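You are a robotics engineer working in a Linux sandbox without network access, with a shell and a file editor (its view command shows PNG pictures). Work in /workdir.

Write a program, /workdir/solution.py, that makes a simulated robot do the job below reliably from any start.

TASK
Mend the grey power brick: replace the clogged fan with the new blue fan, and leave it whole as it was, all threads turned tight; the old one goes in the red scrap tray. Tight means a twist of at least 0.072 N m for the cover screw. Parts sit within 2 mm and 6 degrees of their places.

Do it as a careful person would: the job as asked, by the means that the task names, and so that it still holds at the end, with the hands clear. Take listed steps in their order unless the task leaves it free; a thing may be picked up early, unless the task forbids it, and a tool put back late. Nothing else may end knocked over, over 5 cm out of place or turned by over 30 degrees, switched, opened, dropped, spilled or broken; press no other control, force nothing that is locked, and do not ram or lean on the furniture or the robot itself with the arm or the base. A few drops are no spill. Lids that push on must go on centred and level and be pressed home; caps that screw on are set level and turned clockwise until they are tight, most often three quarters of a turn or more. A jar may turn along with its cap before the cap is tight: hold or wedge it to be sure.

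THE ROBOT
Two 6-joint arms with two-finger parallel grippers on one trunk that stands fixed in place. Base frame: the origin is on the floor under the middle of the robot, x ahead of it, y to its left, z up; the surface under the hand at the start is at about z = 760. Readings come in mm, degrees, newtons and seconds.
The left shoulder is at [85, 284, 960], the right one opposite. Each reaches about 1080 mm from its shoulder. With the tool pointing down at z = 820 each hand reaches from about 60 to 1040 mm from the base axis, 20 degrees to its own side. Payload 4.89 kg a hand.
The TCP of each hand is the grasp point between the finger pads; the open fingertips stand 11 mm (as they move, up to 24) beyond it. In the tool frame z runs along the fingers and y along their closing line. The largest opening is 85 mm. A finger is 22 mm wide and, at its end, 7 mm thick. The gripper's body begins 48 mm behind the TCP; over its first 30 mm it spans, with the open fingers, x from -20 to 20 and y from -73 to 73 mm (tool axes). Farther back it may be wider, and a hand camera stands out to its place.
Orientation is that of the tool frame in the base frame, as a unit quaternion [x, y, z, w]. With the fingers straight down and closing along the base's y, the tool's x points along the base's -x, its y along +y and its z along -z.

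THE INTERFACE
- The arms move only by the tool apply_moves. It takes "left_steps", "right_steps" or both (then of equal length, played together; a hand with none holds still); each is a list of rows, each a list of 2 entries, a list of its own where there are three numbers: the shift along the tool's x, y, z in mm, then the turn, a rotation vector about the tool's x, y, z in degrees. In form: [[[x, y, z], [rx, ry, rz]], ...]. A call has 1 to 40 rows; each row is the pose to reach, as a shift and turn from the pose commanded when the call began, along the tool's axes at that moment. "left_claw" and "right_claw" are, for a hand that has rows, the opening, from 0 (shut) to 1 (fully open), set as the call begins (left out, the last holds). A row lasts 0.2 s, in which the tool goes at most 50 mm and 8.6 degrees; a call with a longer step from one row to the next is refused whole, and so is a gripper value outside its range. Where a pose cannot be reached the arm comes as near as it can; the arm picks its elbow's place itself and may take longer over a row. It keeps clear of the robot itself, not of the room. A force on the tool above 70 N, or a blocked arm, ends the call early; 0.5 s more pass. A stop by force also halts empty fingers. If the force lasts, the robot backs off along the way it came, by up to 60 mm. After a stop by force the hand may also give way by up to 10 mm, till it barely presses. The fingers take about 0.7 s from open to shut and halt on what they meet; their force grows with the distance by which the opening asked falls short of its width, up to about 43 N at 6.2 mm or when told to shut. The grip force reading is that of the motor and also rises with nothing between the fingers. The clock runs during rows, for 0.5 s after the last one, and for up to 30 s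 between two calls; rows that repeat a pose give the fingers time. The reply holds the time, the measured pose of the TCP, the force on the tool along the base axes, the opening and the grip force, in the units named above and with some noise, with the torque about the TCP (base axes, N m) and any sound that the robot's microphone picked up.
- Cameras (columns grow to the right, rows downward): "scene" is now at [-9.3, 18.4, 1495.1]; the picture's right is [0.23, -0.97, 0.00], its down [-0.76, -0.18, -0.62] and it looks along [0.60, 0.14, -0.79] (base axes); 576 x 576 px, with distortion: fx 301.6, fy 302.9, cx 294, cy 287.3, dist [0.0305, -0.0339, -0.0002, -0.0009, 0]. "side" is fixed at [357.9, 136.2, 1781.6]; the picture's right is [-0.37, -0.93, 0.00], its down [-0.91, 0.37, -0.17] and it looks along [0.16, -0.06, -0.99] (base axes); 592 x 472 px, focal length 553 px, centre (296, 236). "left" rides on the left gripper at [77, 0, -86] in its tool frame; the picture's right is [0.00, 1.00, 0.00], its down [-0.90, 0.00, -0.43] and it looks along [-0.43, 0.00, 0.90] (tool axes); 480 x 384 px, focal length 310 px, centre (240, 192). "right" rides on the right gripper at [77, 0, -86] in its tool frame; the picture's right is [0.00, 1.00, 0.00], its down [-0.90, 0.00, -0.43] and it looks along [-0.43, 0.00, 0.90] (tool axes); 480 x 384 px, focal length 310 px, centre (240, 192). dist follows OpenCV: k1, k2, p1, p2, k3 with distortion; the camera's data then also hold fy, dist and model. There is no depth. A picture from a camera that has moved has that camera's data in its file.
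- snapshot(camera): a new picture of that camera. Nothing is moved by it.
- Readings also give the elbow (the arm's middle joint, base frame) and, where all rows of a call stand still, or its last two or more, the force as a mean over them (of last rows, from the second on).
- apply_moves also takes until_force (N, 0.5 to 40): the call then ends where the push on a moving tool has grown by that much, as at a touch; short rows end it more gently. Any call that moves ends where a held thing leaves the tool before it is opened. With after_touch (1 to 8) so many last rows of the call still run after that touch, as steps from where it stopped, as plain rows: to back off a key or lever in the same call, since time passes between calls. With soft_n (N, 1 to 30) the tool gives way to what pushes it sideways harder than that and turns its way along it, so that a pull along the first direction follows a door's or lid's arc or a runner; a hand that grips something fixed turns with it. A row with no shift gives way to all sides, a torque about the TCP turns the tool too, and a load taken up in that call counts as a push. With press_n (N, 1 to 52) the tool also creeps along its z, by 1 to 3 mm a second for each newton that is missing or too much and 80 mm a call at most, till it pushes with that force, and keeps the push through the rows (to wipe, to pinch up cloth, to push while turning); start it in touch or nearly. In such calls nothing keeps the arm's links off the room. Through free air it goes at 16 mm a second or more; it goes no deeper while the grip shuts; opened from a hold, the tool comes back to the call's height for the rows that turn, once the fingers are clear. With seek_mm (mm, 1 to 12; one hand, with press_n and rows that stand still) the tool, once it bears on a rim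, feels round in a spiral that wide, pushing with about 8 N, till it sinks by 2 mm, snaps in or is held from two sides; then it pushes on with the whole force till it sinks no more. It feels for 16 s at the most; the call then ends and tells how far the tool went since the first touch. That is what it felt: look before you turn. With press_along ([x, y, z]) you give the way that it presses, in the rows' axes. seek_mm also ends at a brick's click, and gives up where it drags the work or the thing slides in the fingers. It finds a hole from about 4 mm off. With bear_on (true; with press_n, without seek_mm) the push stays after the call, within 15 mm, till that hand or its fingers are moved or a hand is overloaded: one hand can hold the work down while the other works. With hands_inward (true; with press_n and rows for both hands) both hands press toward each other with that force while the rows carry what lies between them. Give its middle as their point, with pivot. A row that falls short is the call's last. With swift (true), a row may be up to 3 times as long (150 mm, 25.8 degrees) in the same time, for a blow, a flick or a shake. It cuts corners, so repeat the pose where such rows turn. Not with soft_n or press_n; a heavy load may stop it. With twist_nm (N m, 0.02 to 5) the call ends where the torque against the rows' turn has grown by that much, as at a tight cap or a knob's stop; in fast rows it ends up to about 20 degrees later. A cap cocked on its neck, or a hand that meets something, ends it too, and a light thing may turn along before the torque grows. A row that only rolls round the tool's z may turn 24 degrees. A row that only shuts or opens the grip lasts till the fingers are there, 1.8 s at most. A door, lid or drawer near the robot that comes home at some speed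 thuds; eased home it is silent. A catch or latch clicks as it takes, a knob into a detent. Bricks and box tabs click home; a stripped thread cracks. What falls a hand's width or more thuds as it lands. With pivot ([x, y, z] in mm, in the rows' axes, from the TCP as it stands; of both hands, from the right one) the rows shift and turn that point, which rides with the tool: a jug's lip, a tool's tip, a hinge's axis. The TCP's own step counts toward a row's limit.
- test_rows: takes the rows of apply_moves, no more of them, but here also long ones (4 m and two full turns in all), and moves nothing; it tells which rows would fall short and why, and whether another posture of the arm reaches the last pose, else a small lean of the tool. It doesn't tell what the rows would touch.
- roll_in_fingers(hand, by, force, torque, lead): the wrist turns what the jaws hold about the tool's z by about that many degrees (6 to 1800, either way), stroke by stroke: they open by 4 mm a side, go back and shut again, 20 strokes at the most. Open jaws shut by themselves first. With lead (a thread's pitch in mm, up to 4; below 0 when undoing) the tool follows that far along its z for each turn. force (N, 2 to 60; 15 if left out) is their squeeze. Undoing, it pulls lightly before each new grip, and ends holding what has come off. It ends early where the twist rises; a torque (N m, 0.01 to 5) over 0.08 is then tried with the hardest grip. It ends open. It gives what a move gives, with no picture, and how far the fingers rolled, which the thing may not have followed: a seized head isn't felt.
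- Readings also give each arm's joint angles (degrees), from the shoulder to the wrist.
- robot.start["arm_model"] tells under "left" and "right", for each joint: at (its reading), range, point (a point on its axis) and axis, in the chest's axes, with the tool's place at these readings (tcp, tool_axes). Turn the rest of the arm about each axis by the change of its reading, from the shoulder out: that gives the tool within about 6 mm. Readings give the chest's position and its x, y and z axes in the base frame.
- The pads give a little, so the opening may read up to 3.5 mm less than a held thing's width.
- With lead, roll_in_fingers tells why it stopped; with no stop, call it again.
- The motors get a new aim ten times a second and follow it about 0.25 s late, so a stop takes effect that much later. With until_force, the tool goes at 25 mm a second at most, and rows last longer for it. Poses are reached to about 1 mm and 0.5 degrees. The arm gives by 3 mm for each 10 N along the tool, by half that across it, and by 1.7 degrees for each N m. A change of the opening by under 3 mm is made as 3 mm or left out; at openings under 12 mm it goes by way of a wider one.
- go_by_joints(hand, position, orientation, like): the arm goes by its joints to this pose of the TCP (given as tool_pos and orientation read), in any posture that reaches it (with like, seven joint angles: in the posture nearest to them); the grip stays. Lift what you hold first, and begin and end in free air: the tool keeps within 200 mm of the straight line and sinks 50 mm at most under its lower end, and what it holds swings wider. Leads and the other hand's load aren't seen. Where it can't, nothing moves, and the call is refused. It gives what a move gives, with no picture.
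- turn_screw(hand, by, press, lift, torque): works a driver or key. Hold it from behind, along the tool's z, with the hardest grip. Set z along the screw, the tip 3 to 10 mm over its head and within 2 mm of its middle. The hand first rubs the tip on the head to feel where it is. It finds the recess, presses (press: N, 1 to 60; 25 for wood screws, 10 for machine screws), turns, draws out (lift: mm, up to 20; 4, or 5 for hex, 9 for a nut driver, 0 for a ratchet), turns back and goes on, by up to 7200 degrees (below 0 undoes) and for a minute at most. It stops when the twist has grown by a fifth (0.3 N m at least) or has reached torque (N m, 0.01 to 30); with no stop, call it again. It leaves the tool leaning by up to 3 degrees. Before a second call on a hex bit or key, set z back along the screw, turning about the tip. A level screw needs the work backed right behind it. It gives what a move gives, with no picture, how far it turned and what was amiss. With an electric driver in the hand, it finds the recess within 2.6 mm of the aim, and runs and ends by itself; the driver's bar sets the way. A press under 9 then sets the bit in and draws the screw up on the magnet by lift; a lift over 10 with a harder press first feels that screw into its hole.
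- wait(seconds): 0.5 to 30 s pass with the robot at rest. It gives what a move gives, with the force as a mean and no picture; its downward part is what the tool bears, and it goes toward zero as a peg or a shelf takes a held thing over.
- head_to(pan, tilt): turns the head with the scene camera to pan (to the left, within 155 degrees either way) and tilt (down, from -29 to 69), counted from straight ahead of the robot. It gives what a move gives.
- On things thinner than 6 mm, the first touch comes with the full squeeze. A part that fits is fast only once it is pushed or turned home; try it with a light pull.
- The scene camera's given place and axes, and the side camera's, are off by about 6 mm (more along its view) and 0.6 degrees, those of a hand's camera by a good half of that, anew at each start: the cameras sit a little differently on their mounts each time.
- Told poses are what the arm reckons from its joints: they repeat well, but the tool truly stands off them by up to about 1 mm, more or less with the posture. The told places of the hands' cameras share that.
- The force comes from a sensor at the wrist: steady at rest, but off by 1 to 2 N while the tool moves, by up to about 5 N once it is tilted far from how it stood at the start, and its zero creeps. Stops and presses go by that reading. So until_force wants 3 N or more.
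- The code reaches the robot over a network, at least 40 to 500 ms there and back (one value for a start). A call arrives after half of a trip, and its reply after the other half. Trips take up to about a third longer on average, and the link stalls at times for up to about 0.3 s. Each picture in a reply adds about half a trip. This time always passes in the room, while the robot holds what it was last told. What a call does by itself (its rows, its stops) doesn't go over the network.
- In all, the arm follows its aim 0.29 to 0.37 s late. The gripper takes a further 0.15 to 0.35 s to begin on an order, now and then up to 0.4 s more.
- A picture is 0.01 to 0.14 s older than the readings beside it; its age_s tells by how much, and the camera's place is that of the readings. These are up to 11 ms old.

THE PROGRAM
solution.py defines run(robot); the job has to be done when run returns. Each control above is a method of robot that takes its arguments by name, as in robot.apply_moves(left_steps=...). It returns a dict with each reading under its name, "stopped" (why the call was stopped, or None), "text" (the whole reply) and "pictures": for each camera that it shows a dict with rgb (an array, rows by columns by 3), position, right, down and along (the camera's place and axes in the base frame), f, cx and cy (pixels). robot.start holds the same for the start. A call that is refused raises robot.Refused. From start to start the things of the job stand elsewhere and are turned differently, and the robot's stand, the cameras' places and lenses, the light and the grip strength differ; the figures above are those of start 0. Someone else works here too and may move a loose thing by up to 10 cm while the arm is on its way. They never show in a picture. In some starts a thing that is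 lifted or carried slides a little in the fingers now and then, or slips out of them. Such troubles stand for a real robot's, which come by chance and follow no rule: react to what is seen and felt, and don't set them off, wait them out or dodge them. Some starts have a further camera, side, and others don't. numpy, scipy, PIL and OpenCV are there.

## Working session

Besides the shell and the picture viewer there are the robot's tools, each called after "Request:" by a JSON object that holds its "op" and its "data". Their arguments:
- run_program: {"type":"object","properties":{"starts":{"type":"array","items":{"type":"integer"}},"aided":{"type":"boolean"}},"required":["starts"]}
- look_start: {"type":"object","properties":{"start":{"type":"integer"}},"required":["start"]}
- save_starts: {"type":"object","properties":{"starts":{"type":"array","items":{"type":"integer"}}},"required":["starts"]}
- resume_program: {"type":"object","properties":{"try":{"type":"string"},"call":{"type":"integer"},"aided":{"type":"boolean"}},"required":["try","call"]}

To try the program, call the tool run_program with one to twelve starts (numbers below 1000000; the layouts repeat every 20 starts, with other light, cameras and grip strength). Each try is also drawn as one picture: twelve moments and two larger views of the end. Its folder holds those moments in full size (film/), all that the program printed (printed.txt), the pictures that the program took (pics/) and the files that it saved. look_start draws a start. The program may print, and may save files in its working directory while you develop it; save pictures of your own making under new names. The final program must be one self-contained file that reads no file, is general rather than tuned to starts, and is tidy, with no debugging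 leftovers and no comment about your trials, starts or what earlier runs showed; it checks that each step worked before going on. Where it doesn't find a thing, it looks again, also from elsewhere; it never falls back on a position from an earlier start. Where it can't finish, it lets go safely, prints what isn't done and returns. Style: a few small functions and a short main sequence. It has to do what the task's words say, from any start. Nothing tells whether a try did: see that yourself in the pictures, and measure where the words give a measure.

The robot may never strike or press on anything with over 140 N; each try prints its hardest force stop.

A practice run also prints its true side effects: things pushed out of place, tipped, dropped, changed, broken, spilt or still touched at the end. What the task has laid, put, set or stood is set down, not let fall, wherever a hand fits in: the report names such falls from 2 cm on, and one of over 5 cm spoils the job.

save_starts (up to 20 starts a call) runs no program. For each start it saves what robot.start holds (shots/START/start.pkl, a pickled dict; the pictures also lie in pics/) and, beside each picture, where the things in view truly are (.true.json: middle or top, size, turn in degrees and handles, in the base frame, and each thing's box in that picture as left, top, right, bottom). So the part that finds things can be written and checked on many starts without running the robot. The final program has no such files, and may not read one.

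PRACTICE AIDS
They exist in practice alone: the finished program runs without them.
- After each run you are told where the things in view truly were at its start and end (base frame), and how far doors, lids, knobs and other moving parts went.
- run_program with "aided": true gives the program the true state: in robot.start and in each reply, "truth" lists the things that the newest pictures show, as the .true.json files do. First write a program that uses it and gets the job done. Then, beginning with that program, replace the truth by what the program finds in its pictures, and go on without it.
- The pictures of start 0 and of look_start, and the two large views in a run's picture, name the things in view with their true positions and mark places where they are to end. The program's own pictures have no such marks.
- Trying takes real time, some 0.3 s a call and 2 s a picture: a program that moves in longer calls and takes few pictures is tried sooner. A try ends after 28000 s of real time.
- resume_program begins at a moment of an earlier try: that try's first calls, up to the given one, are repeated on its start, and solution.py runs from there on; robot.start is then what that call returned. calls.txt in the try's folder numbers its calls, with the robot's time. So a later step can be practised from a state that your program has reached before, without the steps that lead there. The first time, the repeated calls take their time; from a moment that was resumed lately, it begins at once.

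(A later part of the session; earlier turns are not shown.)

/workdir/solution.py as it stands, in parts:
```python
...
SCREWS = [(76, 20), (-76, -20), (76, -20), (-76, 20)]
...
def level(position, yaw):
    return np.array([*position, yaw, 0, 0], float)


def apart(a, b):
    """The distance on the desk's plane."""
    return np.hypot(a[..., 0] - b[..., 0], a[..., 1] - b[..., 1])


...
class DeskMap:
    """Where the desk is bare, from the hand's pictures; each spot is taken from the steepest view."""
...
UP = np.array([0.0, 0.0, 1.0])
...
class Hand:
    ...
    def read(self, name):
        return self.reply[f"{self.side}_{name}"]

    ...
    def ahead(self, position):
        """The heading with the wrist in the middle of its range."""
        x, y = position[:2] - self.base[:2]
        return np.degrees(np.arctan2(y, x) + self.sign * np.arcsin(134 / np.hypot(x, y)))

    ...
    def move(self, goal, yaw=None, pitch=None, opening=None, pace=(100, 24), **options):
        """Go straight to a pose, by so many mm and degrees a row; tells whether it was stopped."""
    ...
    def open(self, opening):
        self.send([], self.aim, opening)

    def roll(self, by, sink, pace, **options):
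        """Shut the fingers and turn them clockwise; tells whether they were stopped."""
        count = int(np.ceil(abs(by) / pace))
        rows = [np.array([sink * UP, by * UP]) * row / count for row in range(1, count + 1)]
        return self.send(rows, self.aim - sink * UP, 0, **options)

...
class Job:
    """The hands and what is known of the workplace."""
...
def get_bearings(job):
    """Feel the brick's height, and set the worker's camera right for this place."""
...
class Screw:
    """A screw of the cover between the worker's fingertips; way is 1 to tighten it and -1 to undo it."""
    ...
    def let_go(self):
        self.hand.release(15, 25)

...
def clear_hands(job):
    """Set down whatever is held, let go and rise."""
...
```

```bash
cd /workdir; cat src/z_dev.py; sed -n 405,480p solution.py; ls dev; cat shots/*/pics/000_scene.true.json 2>/dev/null | head -30
```

```text
# ---- DEV ----
import os as _os, time as _time, pickle as _pickle, traceback as _tb
np.set_printoptions(precision=2, suppress=True, linewidth=200)
_S = {'t': 0, 'n': 0, 'truth': {}, 'T0': _time.time()}
def _log(*a):
    with open('log.txt', 'a') as f: print(f"{_S['t']:6.1f} #{_S['n']:<4d}", *a, file=f)
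class _Robot:
    def __init__(s, r): s.r, s.start, s.Refused = r, r.start, r.Refused
    def __getattr__(s, name):
        def call(**kw):
            r = getattr(s.r, name)(**kw); _S['n'] += 1
            _S['t'] = r.get('time_s', _S['t'])
            if r.get('truth'): _S['truth'] = r['truth']
            if name == 'snapshot': _log('    pic', kw['camera'], sorted(_os.listdir('pics'))[-1] if _os.path.isdir('pics') else '')
            if name == 'apply_moves':
                d = 'left' if 'left_steps' in kw else 'right'
                _log('    mv', d[0], len(kw[d + '_steps']), {k: round(v, 3) for k, v in kw.items() if 'steps' not in k} or '', r[d + '_tool_pos'], 'j7', r[d + '_joint angles'][6], 'F', r[d + '_contact_force'], 'Tz', r[d + '_torque'][2], 'op', r[d + '_opening'], 'gf', r[d + '_grasp_force'], r.get('heard', ''), (r['stopped'] or '')[:110])
            return r
        return call
def _f(v):
    if isinstance(v, Model): return v.name
    if isinstance(v, Hand): return v.side
    if isinstance(v, (Job, dict, Screw)) or callable(v): return ''
    if isinstance(v, (tuple, list)): return '(' + ' '.join(filter(None, map(_f, v))) + ')'
    if isinstance(v, float): return f'{v:.2f}'
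    return str(v)
def _wrap(fn, pre=''):
    def w(*a, **k):
        if _S.get('quiet'): return fn(*a, **k)
        _S['quiet'] = fn.__name__ in ('match_askew', 'calibrate')
        try: r = fn(*a, **k); _S['quiet'] = False
        except Exception as e:
            _log(pre + fn.__name__, _f(a), 'RAISED', repr(e)); raise
        _log(pre + fn.__name__, _f(a), k or '', '->', _f(r)); return r
    w.__name__ = fn.__name__
    return w
for _n in ('match', 'refine', 'calibrate', 'read_way_round', 'learn_mount'): globals()[_n] = _wrap(globals()[_n], '  ')
for _n in ('locate', 'search', 'free_spot', 'pick_up', 'take_out', 'rescue', 'drag_clear', 'push_flat', 'match_askew', 'put_aside', 'put_in_tray', 'measure_load', 'put_on_seat', 'fan_sits', 'cover_sits', 'lower_cover', 'work_in', 'press_hood', 'shift_brick', 'comes_up', 'stands_twist', 'undo_screw', 'tighten_screw'):
    if _n in globals(): globals()[_n] = _wrap(globals()[_n])
Screw.comes_up = _wrap(Screw.comes_up)
for _n in ('carry', 'grip', 'feel_down', 'wiggle'): setattr(Hand, _n, _wrap(getattr(Hand, _n)))
def _truth():
    return ' | '.join(f"{t['name'][-9:]} {t['centre']} {t['yaw']} {t['tilt']}" for t in _S['truth'] if 'yaw' in t and 'centre' in t and any(k in t['name'] for k in ('cover', 'brick', 'fan', 'hood', 'duct', 'tray')))
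def _screw(hand):
    T = _S['truth']; b = [t for t in T if t['name'] == 'grey power brick']; sc = [t for t in T if t['name'] == 'cover screw']
    if not b or not sc: return None
    t = min(sc, key=lambda t: apart(np.array(t['centre']), hand.position)); return wrap(t['yaw'] - b[0]['yaw']), b[0]['yaw']
_stroke = Screw.stroke
def _stroke2(self, by, *a, **k):
    hand = self.hand
    if not hasattr(self, 'catch'): self.catch = _screw(hand)
    r = _stroke(self, by, *a, **k); n = _screw(hand)
    if n and self.catch: _log('SCREW' if self.way > 0 else 'UNDO', by, k, r, 'turned', round(165 - hand.read('joint angles')[6] * hand.sign), 'past', wrap(self.catch[0] - n[0]), 'brick', n[1], 'Tz', hand.read('torque')[2], 'gf', hand.read('grasp_force'), 'z', round(hand.position[2] - self.spot[2], 1), hand.reply.get('heard', ''))
    return r
Screw.stroke = _stroke2
def _save(job, name):
    d = {k: v for k, v in job.__dict__.items() if k not in ('robot', 'hands', 'worker', 'map')}
    d['_worker'] = job.worker and job.worker.side; d['_mounts'] = [h.mount for h in job.hands]
    d['_map'] = job.map and job.map.__dict__; d['_start'] = {k: v for k, v in job.robot.start.items() if k != 'truth'}
    _pickle.dump(d, open(f'state_{name}.pkl', 'wb'))
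    if job.map: cv2.imwrite(f'map_{name}.png', np.uint8(job.map.bare[::-1]) * 255)
EXP = None
def run(robot):
    if EXP: exec(open(EXP).read(), globals())
    robot = _Robot(robot); steps = list(STEPS)
    if RESUME:
        import glob as _g
        now = robot.wait(seconds=0.5); c = []
        for f in _g.glob('/workdir/runs/' + RESUME[0] + '/log.txt'):
            c += [(abs(now['time_s'] - 0.8 - float(l.split()[0])), f) for l in open(f) if '===== ' + RESUME[1] in l]
        print('resume', min(c)); d = _pickle.load(open(min(c)[1][:-7] + f'state_{RESUME[1]}.pkl', 'rb')); robot.start = d.pop('_start')
    job = Job(robot)
    if RESUME:
        for h, m in zip(job.hands, d.pop('_mounts')): h.mount, h.reply = m, now; h.aim = h.position
        job.worker = job.hands[d.pop('_worker') == 'right']; job.map = DeskMap([], np.zeros(3)); job.map.__dict__ = d.pop('_map'); job.__dict__.update(d)
        steps = steps[[s.__name__ for s in steps].index(RESUME[1]):]
    try:
        for step in steps:
            if step.__name__ == UNTIL: break
            _save(job, step.__name__); _log('=====', step.__name__, f"real {_time.time() - _S['T0']:.0f}", _truth())
            step(job)
        print('done', _S['t'], f"real {_time.time() - _S['T0']:.0f}")
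    except Exception as e:
        print('FAILED in', step.__name__, _S['t'], repr(e)[:200]); _log(_tb.format_exc())
    clear_hands(job); _log('===== end', _truth())


def finger_length(opening):
    """How far the fingertips stand beyond the TCP."""
    return np.sqrt(57.15 ** 2 - (opening / 2 - 5.5) ** 2) - 32.9


class Hand:
    """One arm with its gripper and camera."""

    def __init__(self, robot, side):
        self.robot, self.side, self.sign = robot, side, 1 if side == "left" else -1
        self.base = np.add(robot.start["chest position"], robot.start["arm_model"][side]["point"][0])
        self.reply, self.heard = robot.start, ""
        self.aim, self.pitch = self.position, 0
        self.mount, self.other = np.zeros(6), None
        self.load, self.hold = None, None       # the model of the part held, and its pose in the hand
        self.tare = 0                           # the force that was read before it was taken

    def read(self, name):
        return self.reply[f"{self.side}_{name}"]

    @property
    def position(self):
        return np.array(self.read("tool_pos"), float)

    @property
    def axes(self):
        return Rotation.from_quat(self.read("orientation"))

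    @property
    def force(self):
        return self.read("contact_force")[2]

    @property
    def yaw(self):
        """The heading, counted on through the wrist's whole range."""
        joints = self.read("joint angles")
        across = self.axes.apply([0, 1, 0])
        rough = self.sign * (joints[6] - joints[0])
        return rough + wrap(np.degrees(np.arctan2(-across[0], across[1])) - rough)

    def picture(self):
        if self.load:
            self.reply = self.robot.wait(seconds=0.5)
        return remount(self.robot.snapshot(camera=self.side)["pictures"][self.side], self.mount)

    def ahead(self, position):
        """The heading with the wrist in the middle of its range."""
        x, y = position[:2] - self.base[:2]
        return np.degrees(np.arctan2(y, x) + self.sign * np.arcsin(134 / np.hypot(x, y)))

    def nearest(self, yaw, position, period=360):
        """Of the headings that equal yaw, the easiest for the wrist."""
        return self.ahead(position) + wrap(yaw - self.ahead(position), period)

    def strain(self, yaw, position):
        """How far this heading turns the wrist; it goes to 175."""
        return abs(wrap(yaw - self.ahead(position)))

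    def spare(self, position, yaw=0, pitch=0):
        """How much farther from the shoulder, or nearer to it, the tool could go."""
        wrist = position - 242 * pointing(yaw, pitch).apply(UP)
        limit = np.hypot(np.sqrt(817 ** 2 - (wrist[..., 2] - self.base[2]) ** 2) + 100, 134)
        return np.minimum(limit - apart(wrist, self.base), apart(wrist, self.base) - 260)

    def within_reach(self, position):
        """The position, drawn toward the shoulder as far as need be."""
        out = (position - self.base) * [1, 1, 0] / apart(position, self.base)
        return position + out * min(self.spare(position) - 10, 0) * np.sign(apart(position, self.base) - 500)

    def send(self, rows, goal, opening=None, **options):
        """Play rows that end at goal, after setting the opening; tells whether they were stopped."""
        if opening is not None:
            rows, options[f"{self.side}_claw"] = [np.zeros((2, 3)), *rows], opening / 85
        options[f"{self.side}_steps"] = np.array(rows, float).tolist()
a.png
ask.py
ask2.py
blk.py
build.sh
chk.py
chk2.py
chk3.py
cov.sh
cyc.sh
e1.py
e2.py
e3.py
exp1.py
exp10.py
exp11.py
exp12.py
exp13.py
exp2.py
exp3.py
exp4.py
exp5.py
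exp6.py
exp7.py
exp8.py
exp9.py
fd.sh
final_v2.py
final_v3.py
hub.py
hub2.py
hubs.pkl
lg.sh
lib0.py
lib1.py
m.png
m_scene_0.png
m_scene_12.png
m_scene_18.png
m_scene_6.png
m_side_0.png
m_side_12.png
m_side_18.png
m_side_6.png
mk.py
mont.py
spots.py
spots2.py
sum.py
summ.py
t1.py
t10.py
t11.py
t12.py
t13.py
t14.py
t15.py
t16.py
t17.py
t2.py
t3.py
t4.py
t5.py
t6.py
t7.py
t8.py
t9.py
tq.py
tq2.py
tv.py
x_cov.py
x_hood.py
x_side.py
{"time_s": 0.0, "things": [{"name": "grey power brick", "centre": [759.0, 216.0, 777.0], "size": [170.0, 58.0, 35.0], "yaw": -137.0, "tilt": 0, "foot_top_z": [760.0, 795.0], "box": [273, 224, 311, 258]}, {"name": "new blue fan", "centre": [681.0, 106.0, 765.0], "size": [40.0, 40.0, 10.0], "yaw": 23.0, "tilt": 0, "foot_top_z": [760.0, 770.0], "box": [311, 254, 325, 266]}, {"name": "brick cover", "centre": [759.0, 216.0, 797.0], "size": [170.0, 58.0, 21.0], "yaw": -137.0, "tilt": 0, "foot_top_z": [787.0, 808.0], "box": [273, 214, 312, 252]}, {"name": "cover screw", "centre": [801.0, 282.0, 799.0], "size": [9.0, 9.0, 26.0], "yaw": -137.0, "tilt": 0, "foot_top_z": [786.0, 812.0]}, {"name": "cover screw", "centre": [828.0, 253.0, 799.0], "size": [9.0, 9.0, 26.0], "yaw": -137.0, "tilt": 0, "foot_top_z": [786.0, 812.0]}, {"name": "cover screw", "centre": [690.0, 178.0, 799.0], "size": [9.0, 9.0, 26.0], "yaw": -137.0, "tilt": 0, "foot_top_z": [786.0, 812.0]}, {"name": "cover screw", "centre": [718.0, 149.0, 799.0], "size": [9.0, 9.0, 26.0], "yaw": -137.0, "tilt": 0, "foot_top_z": [786.0, 812.0]}, {"name": "scrap", "top": [387.0, -52.0, 764.0], "size": [104.0, 79.0], "yaw": -138.0}, {"name": "laptop power button", "centre": [726.0, -90.0, 769.0], "handles": [[724.0, -90.0, 769.0]], "moves": "slides", "axis": [1.0, -0.05, 0.0], "now": -0.0, "shut_open": [0.0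, 2.0]}, {"name": "red scrap tray", "centre": [387.0, -52.0, 771.0], "size": [110.0, 85.0, 22.0], "yaw": -138.0, "tilt": 0, "foot_top_z": [760.0, 782.0], "box": [331, 324, 380, 372]}, {"name": "cleaning cloth", "centre": [553.0, -272.0, 761.0], "corners": [[563.0, -382.0, 761.0], [661.0, -259.0, 761.0], [540.0, -159.0, 761.0], [442.0, -281.0, 761.0]], "top_z": 762.0, "own_corners": [[540.0, -159.0, 761.0], [442.0, -281.0, 761.0], [563.0, -382.0, 761.0], [661.0, -259.0, 761.0]], "lies_open": 1.0, "box": [397, 286, 477, 350]}, {"name": "cross screwdriver", "centre": [563.0, 175.0, 775.0], "size": [204.0, 34.0, 31.0], "yaw": -149.0, "tilt": 0, "foot_top_z": [760.0, 791.0], "handles": [[612.0, 204.0, 775.0]], "box": [276, 255, 299, 308]}, {"name": "laptop lid", "centre": [878.0, -166.0, 881.0], "handles": [[876.0, -201.0, 987.0]], "moves": "turns", "axis": [1.0, -0.05, 0.0], "pivot": [879.0, -130.0, 778.0], "now": 108.1, "shut_open": [0.0, 125.0], "box": [389, 196, 436, 260]}, {"name": "pen", "centre": [647.0, -364.0, 765.0], "size": [142.0, 12.0, 10.0], "yaw": -127.0, "tilt": 0, "foot_top_z": [760.0, 770.0], "box": [447, 281, 490, 310]}, {"name": "stapler arm", "centre": [749.0, -383.0, 801.0], "handles": [[771.0, -348.0, 816.0]], "moves": "turns", "axis": [-0.84, 0.54, 0.0], "pivot": [717.0, -431.0, 784.0], "now": -0.0, "shut_open": [0.0, 9.0], "box": [453, 248, 498, 281]}, {"name": "laptop", "centre": [885.0, -21.0, 768.0], "size": [310.0, 225.0, 16.0], "yaw": 177.0, "tilt": 0, "foot_top_z": [760.0, 776.0], "handles": [[730.0, -13.0, 769.0], [1040.0, -29.0, 769.0]], "box": [323, 195, 396, 262]}]}{"time_s": 0.0, "things": [{"name": "grey power brick", "centre": [602.0, -94.0, 777.0], "size": [170.0, 58.0, 35.0], "yaw": -134.0, "tilt": 0, "foot_top_z": [760.0, 795.0], "box":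 [273, 313, 328, 344]}, {"name": "new blue fan", "centre": [758.0, 174.0, 765.0], "size": [40.0, 40.0, 10.0], "yaw": -151.0, "tilt": 0, "foot_top_z": [760.0, 770.0], "box": [208, 290, 224, 303]}, {"name": "brick cover", "centre": [602.0, -94.0, 797.0], "size": [170.0, 58.0, 21.0], "yaw": -134.0, "tilt": 0, "foot_top_z": [787.0, 808.0], "box": [273, 299, 328, 339]}, {"name": "cover screw", "centre": [535.0, -136.0, 799.0], "size": [9.0, 9.0, 26.0], "yaw": -134.0, "tilt": 0, "foot_top_z": [786.0, 812.0]}, {"name": "cover screw", "centre": [564.0, -163.0, 799.0], "size": [9.0, 9.0, 26.0], "yaw": -134.0, "tilt": 0, "foot_top_z": [786.0, 812.0]}, {"name": "scrap", "top": [452.0, -90.0, 764.0], "size": [104.0, 79.0], "yaw": -112.0}, {"name": "cross screwdriver", "centre": [574.0, 78.0, 775.0], "size": [204.0, 34.0, 31.0], "yaw": -133.0, "tilt": 0, "foot_top_z": [760.0, 791.0], "handles": [[613.0, 119.0, 775.0]], "box": [217, 315, 270, 354]}, {"name": "cleaning cloth", "centre": [623.0, -343.0, 761.0], "corners": [[634.0, -452.0, 761.0], [732.0, -330.0, 761.0], [611.0, -229.0, 761.0], [513.0, -352.0, 761.0]], "top_z": 762.0, "own_corners": [[611.0, -229.0, 761.0], [513.0, -352.0, 761.0], [634.0, -452.0, 761.0], [732.0, -330.0, 761.0]], "lies_open": 1.0, "box": [341, 290, 405, 341]}, {"name": "pen", "centre": [718.0, -435.0, 765.0], "size": [142.0, 12.0, 10.0], "yaw": -127.0, "tilt": 0, "foot_top_z": [760.0, 770.0], "box": [371, 282, 412, 297]}, {"name": "red scrap tray", "centre": [452.0, -90.0, 771.0], "size": [110.0, 85.0, 22.0], "yaw": -112.0, "tilt": 0, "foot_top_z": [760.0, 782.0], "box": [282, 347, 327, 385]}, {"name": "stapler arm", "centre": [820.0, -454.0, 801.0], "handles": [[842.0, -419.0, 816.0]], "moves": "turns", "axis": [-0.84, 0.54, 0.0], "pivot": [788.0, -502.0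, 784.0], "now": -0.0, "shut_open": [0.0, 9.0], "box": [369, 253, 408, 272]}, {"name": "stapler", "centre": [820.0, -452.0, 776.0], "size": [150.0, 38.0, 32.0], "yaw": -123.0, "tilt": 0, "foot_top_z": [760.0, 792.0], "box": [366, 262, 407, 279]}, {"name": "parts dish", "centre": [972.0, 103.0, 770.0], "size": [108.0, 105.0, 21.0], "yaw": -135.0, "tilt": 0, "foot_top_z": [760.0, 781.0], "box": [224, 245, 251, 264]}]}{"time_s": 0.0, "things": [{"name": "grey power brick", "centre": [669.0, 68.0, 777.0], "size": [170.0, 58.0, 35.0], "yaw": -150.0, "tilt": 0, "foot_top_z": [760.0, 795.0], "box": [269, 237, 310, 279]}, {"name": "new blue fan", "ce< truncated 26076 characters >me": "scrap", "top": [406.0, -106.0, 764.0], "size": [104.0, 79.0], "yaw": 129.0}, {"name": "red scrap tray", "centre": [406.0, -106.0, 771.0], "size": [110.0, 85.0, 22.0], "yaw": 129.0, "tilt": 0, "foot_top_z": [760.0, 782.0], "box": [331, 305, 384, 351]}, {"name": "laptop power button", "centre": [725.0, -161.0, 769.0], "handles": [[724.0, -161.0, 769.0]], "moves": "slides", "axis": [1.0, -0.05, 0.0], "now": -0.0, "shut_open": [0.0, 2.0]}, {"name": "cleaning cloth", "centre": [552.0, -343.0, 761.0], "corners": [[563.0, -453.0, 761.0], [661.0, -330.0, 761.0], [540.0, -229.0, 761.0], [442.0, -352.0, 761.0]], "top_z": 762.0, "own_corners": [[540.0, -229.0, 761.0], [442.0, -352.0, 761.0], [563.0, -453.0, 761.0], [661.0, -330.0, 761.0]], "lies_open": 1.0, "box": [400, 262, 480, 326]}, {"name": "laptop lid", "centre": [878.0, -237.0, 881.0], "handles": [[876.0, -272.0, 987.0]], "moves": "turns", "axis": [1.0, -0.05, 0.0], "pivot": [879.0, -201.0, 778.0], "now": 108.1, "shut_open": [0.0, 125.0], "box": [384, 161, 427, 240]}, {"name": "cross screwdriver", "centre": [518.0, 129.0, 775.0], "size": [204.0, 34.0,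 31.0], "yaw": -135.0, "tilt": 0, "foot_top_z": [760.0, 791.0], "handles": [[557.0, 169.0, 775.0]], "box": [249, 259, 296, 310]}, {"name": "pen", "centre": [647.0, -435.0, 765.0], "size": [142.0, 12.0, 10.0], "yaw": -127.0, "tilt": 0, "foot_top_z": [760.0, 770.0], "box": [446, 254, 492, 280]}]}{"time_s": 0.0, "things": [{"name": "grey power brick", "centre": [865.0, 138.0, 777.0], "size": [170.0, 58.0, 35.0], "yaw": -101.0, "tilt": 0, "foot_top_z": [760.0, 795.0], "box": [216, 337, 267, 353]}, {"name": "new blue fan", "centre": [851.0, -44.0, 765.0], "size": [40.0, 40.0, 10.0], "yaw": 31.0, "tilt": 0, "foot_top_z": [760.0, 770.0], "box": [286, 338, 301, 351]}, {"name": "brick cover", "centre": [865.0, 138.0, 797.0], "size": [170.0, 58.0, 21.0], "yaw": -101.0, "tilt": 0, "foot_top_z": [787.0, 808.0], "box": [216, 326, 267, 346]}, {"name": "cover screw", "centre": [860.0, 216.0, 799.0], "size": [9.0, 9.0, 26.0], "yaw": -101.0, "tilt": 0, "foot_top_z": [786.0, 812.0]}, {"name": "cover screw", "centre": [899.0, 209.0, 799.0], "size": [9.0, 9.0, 26.0], "yaw": -101.0, "tilt": 0, "foot_top_z": [786.0, 812.0]}, {"name": "cover screw", "centre": [832.0, 67.0, 799.0], "size": [9.0, 9.0, 26.0], "yaw": -101.0, "tilt": 0, "foot_top_z": [786.0, 812.0]}, {"name": "cover screw", "centre": [871.0, 60.0, 799.0], "size": [9.0, 9.0, 26.0], "yaw": -101.0, "tilt": 0, "foot_top_z": [786.0, 812.0]}, {"name": "scrap", "top": [793.0, -221.0, 764.0], "size": [104.0, 79.0], "yaw": -70.0}, {"name": "cross screwdriver", "centre": [733.0, -28.0, 775.0], "size": [204.0, 34.0, 31.0], "yaw": -96.0, "tilt": 0, "foot_top_z": [760.0, 791.0], "handles": [[739.0, 28.0, 775.0]], "box": [258, 360, 321, 372]}, {"name": "red scrap tray", "centre": [793.0, -221.0, 771.0], "size": [110.0, 85.0, 22.0], "yaw": -70.0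, "tilt": 0, "foot_top_z": [760.0, 782.0], "box": [326, 340, 366, 368]}]}{"time_s": 0.0, "things": [{"name": "grey power brick", "centre": [689.0, 75.0, 777.0], "size": [170.0, 58.0, 35.0], "yaw": -146.0, "tilt": 0, "foot_top_z": [760.0, 795.0], "box": [213, 238, 260, 273]}, {"name": "new blue fan", "centre": [450.0, 20.0, 765.0], "size": [40.0, 40.0, 10.0], "yaw": -134.0, "tilt": 0, "foot_top_z": [760.0, 770.0], "box": [249, 305, 269, 323]}, {"name": "brick cover", "centre": [689.0, 75.0, 797.0], "size": [170.0, 58.0, 21.0], "yaw": -146.0, "tilt": 0, "foot_top_z": [787.0, 808.0], "box": [211, 224, 259, 267]}, {"name": "cover screw", "centre": [741.0, 134.0, 799.0], "size": [9.0, 9.0, 26.0], "yaw": -146.0, "tilt": 0, "foot_top_z": [786.0, 812.0]}, {"name": "cover screw", "centre": [763.0, 101.0, 799.0], "size": [9.0, 9.0, 26.0], "yaw": -146.0, "tilt": 0, "foot_top_z": [786.0, 812.0]}, {"name": "cover screw", "centre": [615.0, 49.0, 799.0], "size": [9.0, 9.0, 26.0], "yaw": -146.0, "tilt": 0, "foot_top_z": [786.0, 812.0]}, {"name": "cover screw", "centre": [637.0, 16.0, 799.0], "size": [9.0, 9.0, 26.0], "yaw": -146.0, "tilt": 0, "foot_top_z": [786.0, 812.0]}, {"name": "scrap", "top": [395.0, -113.0, 764.0], "size": [104.0, 79.0], "yaw": -110.0}, {"name": "cross screwdriver", "centre": [576.0, 91.0, 775.0], "size": [204.0, 34.0, 31.0], "yaw": -138.0, "tilt": 0, "foot_top_z": [760.0, 791.0], "handles": [[618.0, 129.0, 775.0]], "box": [205, 258, 256, 300]}, {"name": "red scrap tray", "centre": [395.0, -113.0, 771.0], "size": [110.0, 85.0, 22.0], "yaw": -110.0, "tilt": 0, "foot_top_z": [760.0, 782.0], "box": [287, 306, 332, 344]}, {"name": "cleaning cloth", "centre": [552.0, -343.0, 761.0], "corners": [[563.0, -453.0, 761.0], [661.0, -330.0, 761.0], [540.0, -229.0, 761.0], [442.0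, -352.0, 761.0]], "top_z": 762.0, "own_corners": [[540.0, -229.0, 761.0], [442.0, -352.0, 761.0], [563.0, -453.0, 761.0], [661.0, -330.0, 761.0]], "lies_open": 1.0, "box": [340, 248, 410, 303]}, {"name": "laptop lid", "centre": [878.0, -237.0, 881.0], "handles": [[876.0, -272.0, 987.0]], "moves": "turns", "axis": [1.0, -0.05, 0.0], "pivot": [879.0, -201.0, 778.0], "now": 108.1, "shut_open": [0.0, 125.0], "box": [307, 121, 349, 234]}, {"name": "pen", "centre": [647.0, -435.0, 765.0], "size": [142.0, 12.0, 10.0], "yaw": -127.0, "tilt": 0, "foot_top_z": [760.0, 770.0], "box": [375, 238, 416, 254]}]}{"time_s": 0.0, "things": [{"name": "grey power brick", "centre": [766.0, 213.0, 777.0], "size": [170.0, 58.0, 35.0], "yaw": -135.0, "tilt": 0, "foot_top_z": [760.0, 795.0], "box": [253, 208, 294, 242]}, {"name": "new blue fan", "centre": [562.0, 24.0, 765.0], "size": [40.0, 40.0, 10.0], "yaw": 148.0, "tilt": 0, "foot_top_z": [760.0, 770.0], "box": [312, 268, 330, 283]}, {"name": "brick cover", "centre": [766.0, 213.0, 797.0], "size": [170.0, 58.0, 21.0], "yaw": -135.0, "tilt": 0, "foot_top_z": [787.0, 808.0], "box": [253, 198, 294, 236]}, {"name": "cover screw", "centre": [806.0, 281.0, 799.0], "size": [9.0, 9.0, 26.0], "yaw": -135.0, "tilt": 0, "foot_top_z": [786.0, 812.0]}, {"name": "cover screw", "centre": [834.0, 253.0, 799.0], "size": [9.0, 9.0, 26.0], "yaw": -135.0, "tilt": 0, "foot_top_z": [786.0, 812.0]}, {"name": "cover screw", "centre": [698.0, 174.0, 799.0], "size": [9.0, 9.0, 26.0], "yaw": -135.0, "tilt": 0, "foot_top_z": [786.0, 812.0]}, {"name": "cover screw", "centre": [726.0, 146.0, 799.0], "size": [9.0, 9.0, 26.0], "yaw": -135.0, "tilt": 0, "foot_top_z": [786.0, 812.0]}, {"name": "scrap", "top": [444.0, -111.0, 764.0], "size": [104.0, 79.0], "yaw": -101.0}, {"name":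 "red scrap tray", "centre": [444.0, -111.0, 771.0], "size": [110.0, 85.0, 22.0], "yaw": -101.0, "tilt": 0, "foot_top_z": [760.0, 782.0], "box": [342, 294, 388, 332]}, {"name": "laptop power button", "centre": [761.0, -126.0, 769.0], "handles": [[760.0, -126.0, 769.0]], "moves": "slides", "axis": [1.0, -0.05, 0.0], "now": -0.0, "shut_open": [0.0, 2.0]}, {"name": "cleaning cloth", "centre": [588.0, -308.0, 761.0], "corners": [[598.0, -417.0, 761.0], [697.0, -294.0, 761.0], [576.0, -194.0, 761.0], [477.0, -317.0, 761.0]], "top_z": 762.0, "own_corners": [[576.0, -194.0, 761.0], [477.0, -317.0, 761.0], [598.0, -417.0, 761.0], [697.0, -294.0, 761.0]], "lies_open": 1.0, "box": [393, 255, 469, 314]}, {"name": "cross screwdriver", "centre": [593.0, 150.0, 775.0], "size": [204.0, 34.0, 31.0], "yaw": -138.0, "tilt": 0, "foot_top_z": [760.0, 791.0], "handles": [[635.0, 188.0, 775.0]], "box": [263, 238, 301, 285]}, {"name": "laptop lid", "centre": [913.0, -202.0, 881.0], "handles": [[911.0, -236.0, 987.0]], "moves": "turns", "axis": [1.0, -0.05, 0.0], "pivot": [915.0, -166.0, 778.0], "now": 108.1, "shut_open": [0.0, 125.0], "box": [381, 161, 426, 234]}, {"name": "pen", "centre": [682.0, -399.0, 765.0], "size": [142.0, 12.0, 10.0], "yaw": -127.0, "tilt": 0, "foot_top_z": [760.0, 770.0], "box": [439, 248, 481, 274]}]}{"time_s": 0.0, "things": [{"name": "grey power brick", "centre": [705.0, 126.0, 777.0], "size": [170.0, 58.0, 35.0], "yaw": -130.0, "tilt": 0, "foot_top_z": [760.0, 795.0], "box": [242, 225, 290, 256]}, {"name": "new blue fan", "centre": [582.0, -4.0, 765.0], "size": [40.0, 40.0, 10.0], "yaw": -5.0, "tilt": 0, "foot_top_z": [760.0, 770.0], "box": [297, 261, 311, 273]}, {"name": "brick cover", "centre": [705.0, 126.0, 797.0], "size": [170.0, 58.0, 21.0], "yaw": -130.0, "tilt":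 0, "foot_top_z": [787.0, 808.0], "box": [241, 212, 290, 249]}, {"name": "cover screw", "centre": [739.0, 197.0, 799.0], "size": [9.0, 9.0, 26.0], "yaw": -130.0, "tilt": 0, "foot_top_z": [786.0, 812.0]}, {"name": "cover screw", "centre": [770.0, 171.0, 799.0], "size": [9.0, 9.0, 26.0], "yaw": -130.0, "tilt": 0, "foot_top_z": [786.0, 812.0]}, {"name": "cover screw", "centre": [641.0, 81.0, 799.0], "size": [9.0, 9.0, 26.0], "yaw": -130.0, "tilt": 0, "foot_top_z": [786.0, 812.0]}, {"name": "cover screw", "centre": [672.0, 55.0, 799.0], "size": [9.0, 9.0, 26.0], "yaw": -130.0, "tilt": 0, "foot_top_z": [786.0, 812.0]}, {"name": "scrap", "top": [349.0, -82.0, 764.0], "size": [104.0, 79.0], "yaw": -137.0}, {"name": "cross screwdriver", "centre": [577.0, 140.0, 775.0], "size": [204.0, 34.0, 31.0], "yaw": -145.0, "tilt": 0, "foot_top_z": [760.0, 791.0], "handles": [[624.0, 172.0, 775.0]], "box": [239, 242, 275, 290]}, {"name": "cleaning cloth", "centre": [552.0, -343.0, 761.0], "corners": [[563.0, -453.0, 761.0], [661.0, -330.0, 761.0], [540.0, -229.0, 761.0], [442.0, -352.0, 761.0]], "top_z": 762.0, "own_corners": [[540.0, -229.0, 761.0], [442.0, -352.0, 761.0], [563.0, -453.0, 761.0], [661.0, -330.0, 761.0]], "lies_open": 1.0, "box": [379, 252, 452, 310]}, {"name": "red scrap tray", "centre": [349.0, -82.0, 771.0], "size": [110.0, 85.0, 22.0], "yaw": -137.0, "tilt": 0, "foot_top_z": [760.0, 782.0], "box": [308, 312, 359, 360]}, {"name": "laptop lid", "centre": [878.0, -237.0, 881.0], "handles": [[876.0, -272.0, 987.0]], "moves": "turns", "axis": [1.0, -0.05, 0.0], "pivot": [879.0, -201.0, 778.0], "now": 108.1, "shut_open": [0.0, 125.0], "box": [359, 122, 402, 234]}, {"name": "pen", "centre": [647.0, -435.0, 765.0], "size": [142.0, 12.0, 10.0], "yaw": -127.0, "tilt": 0, "foot_top_z":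 [760.0, 770.0], "box": [419, 244, 461, 265]}]}{"time_s": 0.0, "things": [{"name": "grey power brick", "centre": [697.0, 204.0, 777.0], "size": [170.0, 58.0, 35.0], "yaw": -155.0, "tilt": 0, "foot_top_z": [760.0, 795.0], "box": [248, 275, 278, 314]}, {"name": "new blue fan", "centre": [558.0, 110.0, 765.0], "size": [40.0, 40.0, 10.0], "yaw": -110.0, "tilt": 0, "foot_top_z": [760.0, 770.0], "box": [275, 321, 292, 337]}, {"name": "brick cover", "centre": [697.0, 204.0, 797.0], "size": [170.0, 58.0, 21.0], "yaw": -155.0, "tilt": 0, "foot_top_z": [787.0, 808.0], "box": [248, 266, 278, 308]}, {"name": "cover screw", "centre": [757.0, 254.0, 799.0], "size": [9.0, 9.0, 26.0], "yaw": -155.0, "tilt": 0, "foot_top_z": [786.0, 812.0]}, {"name": "cover screw", "centre": [774.0, 218.0, 799.0], "size": [9.0, 9.0, 26.0], "yaw": -155.0, "tilt": 0, "foot_top_z": [786.0, 812.0]}, {"name": "cover screw", "centre": [620.0, 189.0, 799.0], "size": [9.0, 9.0, 26.0], "yaw": -155.0, "tilt": 0, "foot_top_z": [786.0, 812.0]}, {"name": "cover screw", "centre": [637.0, 153.0, 799.0], "size": [9.0, 9.0, 26.0], "yaw": -155.0, "tilt": 0, "foot_top_z": [786.0, 812.0]}, {"name": "scrap", "top": [459.0, 33.0, 764.0], "size": [104.0, 79.0], "yaw": -36.0}, {"name": "red scrap tray", "centre": [459.0, 33.0, 771.0], "size": [110.0, 85.0, 22.0], "yaw": -36.0, "tilt": 0, "foot_top_z": [760.0, 782.0], "box": [281, 337, 329, 382]}, {"name": "cross screwdriver", "centre": [548.0, 196.0, 775.0], "size": [204.0, 34.0, 31.0], "yaw": -132.0, "tilt": 0, "foot_top_z": [760.0, 791.0], "handles": [[586.0, 238.0, 775.0]], "box": [233, 303, 277, 350]}, {"name": "cleaning cloth", "centre": [588.0, -237.0, 761.0], "corners": [[598.0, -347.0, 761.0], [697.0, -224.0, 761.0], [576.0, -123.0, 761.0], [477.0, -246.0, 761.0]], "top_z":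 762.0, "own_corners": [[576.0, -123.0, 761.0], [477.0, -246.0, 761.0], [598.0, -347.0, 761.0], [697.0, -224.0, 761.0]], "lies_open": 1.0, "box": [361, 307, 436, 367]}]}{"time_s": 0.0, "things": [{"name": "grey power brick", "centre": [634.0, 10.0, 777.0], "size": [170.0, 58.0, 35.0], "yaw": -141.0, "tilt": 0, "foot_top_z": [760.0, 795.0], "box": [247, 238, 296, 274]}, {"name": "new blue fan", "centre": [456.0, -27.0, 765.0], "size": [40.0, 40.0, 10.0], "yaw": -103.0, "tilt": 0, "foot_top_z": [760.0, 770.0], "box": [278, 292, 294, 306]}, {"name": "brick cover", "centre": [634.0, 10.0, 797.0], "size": [170.0, 58.0, 21.0], "yaw": -141.0, "tilt": 0, "foot_top_z": [787.0, 808.0], "box": [246, 225, 296, 267]}, {"name": "cover screw", "centre": [681.0, 73.0, 799.0], "size": [9.0, 9.0, 26.0], "yaw": -141.0, "tilt": 0, "foot_top_z": [786.0, 812.0]}, {"name": "cover screw", "centre": [706.0, 42.0, 799.0], "size": [9.0, 9.0, 26.0], "yaw": -141.0, "tilt": 0, "foot_top_z": [786.0, 812.0]}, {"name": "scrap", "top": [404.0, -150.0, 764.0], "size": [104.0, 79.0], "yaw": -101.0}, {"name": "cleaning cloth", "centre": [553.0, -343.0, 761.0], "corners": [[563.0, -452.0, 761.0], [661.0, -330.0, 761.0], [540.0, -229.0, 761.0], [442.0, -352.0, 761.0]], "top_z": 762.0, "own_corners": [[540.0, -229.0, 761.0], [442.0, -352.0, 761.0], [563.0, -452.0, 761.0], [661.0, -330.0, 761.0]], "lies_open": 1.0, "box": [351, 241, 420, 296]}, {"name": "laptop lid", "centre": [878.0, -237.0, 881.0], "handles": [[876.0, -272.0, 987.0]], "moves": "turns", "axis": [1.0, -0.05, 0.0], "pivot": [879.0, -201.0, 778.0], "now": 108.1, "shut_open": [0.0, 125.0], "box": [323, 114, 361, 227]}, {"name": "pen", "centre": [647.0, -435.0, 765.0], "size": [142.0, 12.0, 10.0], "yaw": -127.0, "tilt": 0, "foot_top_z": [760.0, 770.0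], "box": [387, 232, 428, 250]}, {"name": "stapler arm", "centre": [749.0, -454.0, 801.0], "handles": [[771.0, -419.0, 816.0]], "moves": "turns", "axis": [-0.84, 0.54, 0.0], "pivot": [717.0, -502.0, 784.0], "now": -0.0, "shut_open": [0.0, 9.0], "box": [385, 200, 428, 223]}, {"name": "laptop power button", "centre": [726.0, -161.0, 769.0], "handles": [[724.0, -161.0, 769.0]], "moves": "slides", "axis": [1.0, -0.05, 0.0], "now": -0.0, "shut_open": [0.0, 2.0]}, {"name": "stapler", "centre": [750.0, -452.0, 776.0], "size": [150.0, 38.0, 32.0], "yaw": -123.0, "tilt": 0, "foot_top_z": [760.0, 792.0], "box": [381, 210, 426, 230]}, {"name": "red scrap tray", "centre": [404.0, -150.0, 771.0], "size": [110.0, 85.0, 22.0], "yaw": -101.0, "tilt": 0, "foot_top_z": [760.0, 782.0], "box": [312, 294, 353, 328]}, {"name": "cross screwdriver", "centre": [593.0, 139.0, 775.0], "size": [204.0, 34.0, 31.0], "yaw": -104.0, "tilt": 0, "foot_top_z": [760.0, 791.0], "handles": [[606.0, 194.0, 775.0]], "box": [197, 254, 262, 271]}, {"name": "laptop", "centre": [885.0, -92.0, 768.0], "size": [310.0, 225.0, 16.0], "yaw": 177.0, "tilt": 0, "foot_top_z": [760.0, 776.0], "handles": [[730.0, -84.0, 769.0], [1040.0, -100.0, 769.0]], "box": [265, 171, 331, 230]}]}
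```

```bash
cd /workdir; cat > dev/probe_tail.py <<'EOF'


# ---- PROBE (practice only) ----
def run(robot):
    job = Job(robot)
    job.worker = hand = job.hands[0]
    job.map = DeskMap([], np.zeros(3))
    job.map.mark = lambda *a, **k: None
    job.desk = 760.0
    job.brick = job.home = level([635, 10, 760], -141)
    get_bearings(job)
    def state():
        r = robot.snapshot(camera="left")
        T = r.get("truth") or []
        b = [t["yaw"] for t in T if t["name"] == "grey power brick"]
        sc = [t for t in T if t["name"] == "cover screw"]
        t = min(sc, key=lambda t: apart(np.array(t["centre"]), hand.position)) if sc else None
        return b, t and (t["centre"], t["yaw"])
    for corner in SCREWS:
        s = Screw(job, corner, 1)
        hand.move(s.spot + 0.5 * UP, hand.ahead(s.spot) + 165, opening=15)
        hand.open(0)
        t0 = robot.wait(seconds=1)["left_torque"][2]
        print("screw", corner, "before", state(), "Tz0", t0, "opening", hand.read("opening"))
        for k in range(14):
            hand.roll(1.0, 0, 1)
            tz = robot.wait(seconds=0.5)["left_torque"][2] - t0
            if k % 2 or abs(tz) >= 0.1:
                print("   rolled", k + 1, "Tz", round(tz, 3), state())
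            if abs(tz) >= 0.1:
                break
        s.let_go()
    clear_hands(job)
EOF
cat dev/final_v3.py dev/probe_tail.py > solution.py; python -m pyflakes solution.py; grep -n "class DeskMap" -A22 solution.py | head -40
```

```text
355:class DeskMap:
356-    """Where the desk is bare, from the hand's pictures; each spot is taken from the steepest view."""
357-    STEP = 4
358-
359-    def __init__(self, pictures, middle):
360-        self.points = middle + grid(440, 440, self.STEP)
361-        self.bare = np.zeros(self.points.shape[:2], bool)
362-        nearest = np.full(self.bare.shape, np.inf)
363-        for picture in pictures:
364-            smooth = dict(picture, rgb=cv2.GaussianBlur(picture["rgb"], (0, 0), 1.5))
365-            red, green, blue = np.moveaxis(colours(smooth, self.points), -1, 0)
366-            warmth = red - blue
367-            wood = (warmth > 0.55 * (red + blue + 10)) & (abs(green - blue - 0.4 * warmth) < 0.24 * warmth)
368-            column, row = np.moveaxis(project(picture, self.points) - [picture["cx"], picture["cy"]], -1, 0)
369-            clear_of_fingers = (abs(column) < 235) & (abs(row) < 188) & ((row < 40) | (abs(column) < 80))
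370-            distance = np.where(clear_of_fingers, apart(self.points, picture["position"]), np.inf)
371-            self.bare, nearest = np.where(distance < nearest, wood, self.bare), np.minimum(distance, nearest)
372-
373-    def mark(self, model, pose, bare):
374-        """Note that a part has left this pose, or has come to lie there."""
375-        within = abs(local(pose, self.points)[..., :2]) < np.array(model.size) / 2 + (10 if bare else 0)
376-        self.bare[within.all(-1)] = bare
377-
python3.13: No module named pyflakes
```

Request:
{"op": "resume_program", "data": {"try": "071_start5209", "call": 358, "aided": true}}

```text
start 5209: the program ran to its end; ended at 1068 s after 211 calls; force stops 0; side effects: none; picture: runs/072_start5209/film.png
truly, at the start (base frame, mm): grey power brick middle [634.0, 10.0, 777.0], turned -141.0 degrees; new blue fan middle [456.0, -27.0, 765.0], turned -103.0 degrees; brick cover middle [634.0, 10.0, 797.0], turned -141.0 degrees; cover screw middle [681.0, 73.0, 799.0], turned -141.0 degrees; cover screw middle [706.0, 42.0, 799.0], turned -141.0 degrees; cover screw middle [562.0, -22.0, 799.0], turned -141.0 degrees; cover screw middle [588.0, -53.0, 799.0], turned -141.0 degrees; scrap top [404.0, -150.0, 764.0], turned -101.0 degrees; cleaning cloth middle [553.0, -343.0, 761.0], its own corners [[540.0, -229.0, 761.0], [442.0, -352.0, 761.0], [563.0, -452.0, 761.0], [661.0, -330.0, 761.0]], 100% lying open; laptop lid middle [878.0, -237.0, 881.0], turned to 108.1 degrees (shut 0.0, open 125.0); pen middle [647.0, -435.0, 765.0], turned -127.0 degrees; laptop power button middle [726.0, -161.0, 769.0], slid to -0.0 (shut 0.0, open 2.0); cross screwdriver middle [593.0, 139.0, 775.0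], turned -104.0 degrees; stapler arm middle [749.0, -454.0, 801.0], turned to -0.0 degrees (shut 0.0, open 9.0); stapler middle [750.0, -452.0, 776.0], turned -123.0 degrees; red scrap tray middle [404.0, -150.0, 771.0], turned -101.0 degrees
truly, at the end (base frame, mm): grey power brick middle [635.0, 17.0, 777.0], turned -146.0 degrees; new blue fan middle [606.0, -3.0, 795.0], turned -146.0 degrees; brick cover middle [635.0, 17.0, 797.0], turned -146.0 degrees; cover screw middle [687.0, 76.0, 799.0], turned 72.0 degrees; cover screw middle [709.0, 43.0, 799.0], turned 76.0 degrees; cover screw middle [561.0, -9.0, 799.0], turned 57.0 degrees; cover screw middle [583.0, -42.0, 799.0], turned 5.0 degrees; clogged fan middle [402.0, -152.0, 769.0], turned 169.0 degrees; scrap top [404.0, -150.0, 764.0], turned -101.0 degrees; cross screwdriver middle [593.0, 139.0, 775.0], turned -104.0 degrees; parts dish middle [902.0, 103.0, 770.0], turned -135.0 degrees; laptop middle [885.0, -92.0, 768.0], turned 177.0 degrees; laptop lid middle [878.0, -237.0, 881.0], turned to 108.1 degrees (shut 0.0, open 125.0); kitchen scale tare button middle [438.0, -827.0, 719.0], slid to -0.0 (shut 0.0, open 2.0)
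truly, parts that move: laptop lid turns from 0 (shut) to 125 (open) degrees: 108.1 at the start, 108.1 to 108.1 on the way, 108.1 at the end; laptop power button slides from 0 (shut) to 2 (open) mm: -0 at the start, -0 to -0 on the way, -0 at the end; stapler arm turns from 0 (shut) to 9 (open) degrees: -0 at the start, -0 to -0 on the way, -0 at the end; kitchen scale tare button slides from 0 (shut) to 2 (open) mm: -0 at the start, -0 to -0 on the way, -0 at the end
screw (76, 20) before ([-142.0], ([588.0, -52.0, 799.0], 14.0)) Tz0 -0.05 opening 8.8
   rolled 2 Tz 0.05 ([-142.0], ([588.0, -52.0, 799.0], 14.0))
   rolled 4 Tz 0.05 ([-142.0], ([588.0, -52.0, 799.0], 13.0))
   rolled 6 Tz 0.09 ([-142.0], ([588.0, -52.0, 799.0], 12.0))
   rolled 8 Tz 0.07 ([-142.0], ([588.0, -52.0, 799.0], 11.0))
   rolled 10 Tz 0.05 ([-142.0], ([588.0, -52.0, 799.0], 10.0))
   rolled 11 Tz 0.1 ([-142.0], ([588.0, -52.0, 799.0], 9.0))
screw (-76, -20) before ([-142.0], ([683.0, 74.0, 799.0], 85.0)) Tz0 0.01 opening 8.8
   rolled 2 Tz 0.01 ([-142.0], ([683.0, 74.0, 799.0], 83.0))
   rolled 4 Tz 0.0 ([-142.0], ([683.0, 74.0, 799.0], 82.0))
   rolled 6 Tz 0.01 ([-142.0], ([683.0, 74.0, 799.0], 81.0))
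   rolled 8 Tz 0.02 ([-142.0], ([683.0, 74.0, 799.0], 79.0))
   rolled 10 Tz 0.02 ([-142.0], ([684.0, 74.0, 799.0], 78.0))
   rolled 12 Tz 0.01 ([-142.0], ([684.0, 74.0, 799.0], 77.0))
   rolled 14 Tz 0.04 ([-142.0], ([684.0, 74.0, 799.0], 75.0))
screw (76, -20) before ([-142.0], ([564.0, -18.0, 799.0], 63.0)) Tz0 -0.03 opening 8.8
   rolled 2 Tz 0.03 ([-142.0], ([564.0, -18.0, 799.0], 63.0))
   rolled 4 Tz 0.04 ([-143.0], ([564.0, -18.0, 799.0], 63.0))
   rolled 6 Tz 0.04 ([-143.0], ([564.0, -18.0, 799.0], 63.0))
   rolled 8 Tz 0.05 ([-143.0], ([564.0, -18.0, 799.0], 62.0))
   rolled 10 Tz 0.03 ([-143.0], ([564.0, -18.0, 799.0], 62.0))
   rolled 12 Tz 0.06 ([-143.0], ([564.0, -18.0, 799.0], 61.0))
   rolled 14 Tz 0.05 ([-143.0], ([563.0, -18.0, 799.0], 60.0))
screw (-76, 20) before ([-143.0], ([709.0, 43.0, 799.0], 87.0)) Tz0 0.04 opening 8.8
   rolled 2 Tz -0.01 ([-143.0], ([709.0, 43.0, 799.0], 85.0))
   rolled 4 Tz 0.0 ([-143.0], ([709.0, 43.0, 799.0], 84.0))
   rolled 6 Tz 0.0 ([-144.0], ([709.0, 43.0, 799.0], 82.0))
   rolled 8 Tz -0.01 ([-144.0], ([709.0, 43.0, 799.0], 81.0))
   rolled 10 Tz 0.02 ([-145.0], ([709.0, 42.0, 799.0], 79.0))
   rolled 12 Tz 0.0 ([-146.0], ([709.0, 42.0, 799.0], 77.0))
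   rolled 14 Tz 0.0 ([-146.0], ([709.0, 42.0, 799.0], 76.0))
```

```bash
cd /workdir; cp dev/final_v3.py solution.py; md5sum solution.py; echo; cat dev/tq.py; echo ------; cat dev/tq2.py; echo ------; ls runs | sed 's/_.*//' | uniq | tr '\n' ' '; echo; grep -l "SCREW" runs/*/log.txt | tail -12
```

```text
b2907705435cc8639000ea460797af2a  solution.py

import sys,glob,re
for f in sorted(glob.glob(f'runs/{int(sys.argv[1]):03d}_*/log.txt'),key=lambda f:int(f.split('start')[1].split('/')[0])):
    L=open(f).read().split('\n'); out=[]; cur=[]; base=0; j0=0
    for l in L:
        m=re.search(r" mv (\w) .* j7 (\S+) .* Tz (\S+) op (\S+)",l)
        if m:
            if 'twist_nm' not in l: base=float(m[3]); j0=float(m[2])
            elif "0.085" in l or "0.15" in l: cur.append('%d%s%d'%(abs(float(m[2])-j0),'!' if 'stopped' in l else '~',100*abs(float(m[3])-base)))
        if 'tighten_screw ' in l: out.append(' '.join(cur[-4:])); cur=[]
    print(f.split('/')[1][4:],' | '.join(out))
------
import sys,glob,re
for f in sorted(glob.glob(f'runs/{int(sys.argv[1]):03d}_*/log.txt'),key=lambda f:int(f.split('start')[1].split('/')[0])):
    out=[]; cur=[]; gf=0
    for l in open(f):
        m=re.search(r"SCREW (\d+) .* (True|False) turned (\S+) past (\S+) .* gf (\S+)",l)
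        if m and m[1]!='330' and (m[2]=='True' or m[1]!='110'): cur.append({'110':'a','25':'b'}.get(m[1],'')+m[4][:-2]+('!' if m[2]=='True' and m[1] not in('110','25') else '' if m[2]=='True' or m[1] not in ('110','25') else '~')); gf=m[5]
        if 'tighten_screw ' in l: out.append(' '.join(cur)); cur=[]
    if gf: print(f.split('/')[1][4:],gf,' | '.join(out))
------
002 003 004 005 006 007 008 009 010 011 012 013 014 015 016 017 018 019 020 021 022 023 024 025 026 027 028 029 030 031 032 033 034 035 036 037 038 039 040 041 042 043 044 045 046 047 048 049 050 051 052 053 054 055 056 057 058 059 060 061 062 063 064 065 066 067 068 069 070 071 072 
runs/045_start15/log.txt
runs/045_start20/log.txt
runs/045_start21/log.txt
runs/045_start37/log.txt
runs/045_start39/log.txt
runs/069_start3000/log.txt
runs/069_start3001/log.txt
runs/069_start3008/log.txt
runs/069_start3010/log.txt
runs/069_start3013/log.txt
runs/069_start3018/log.txt
runs/069_start3019/log.txt
```

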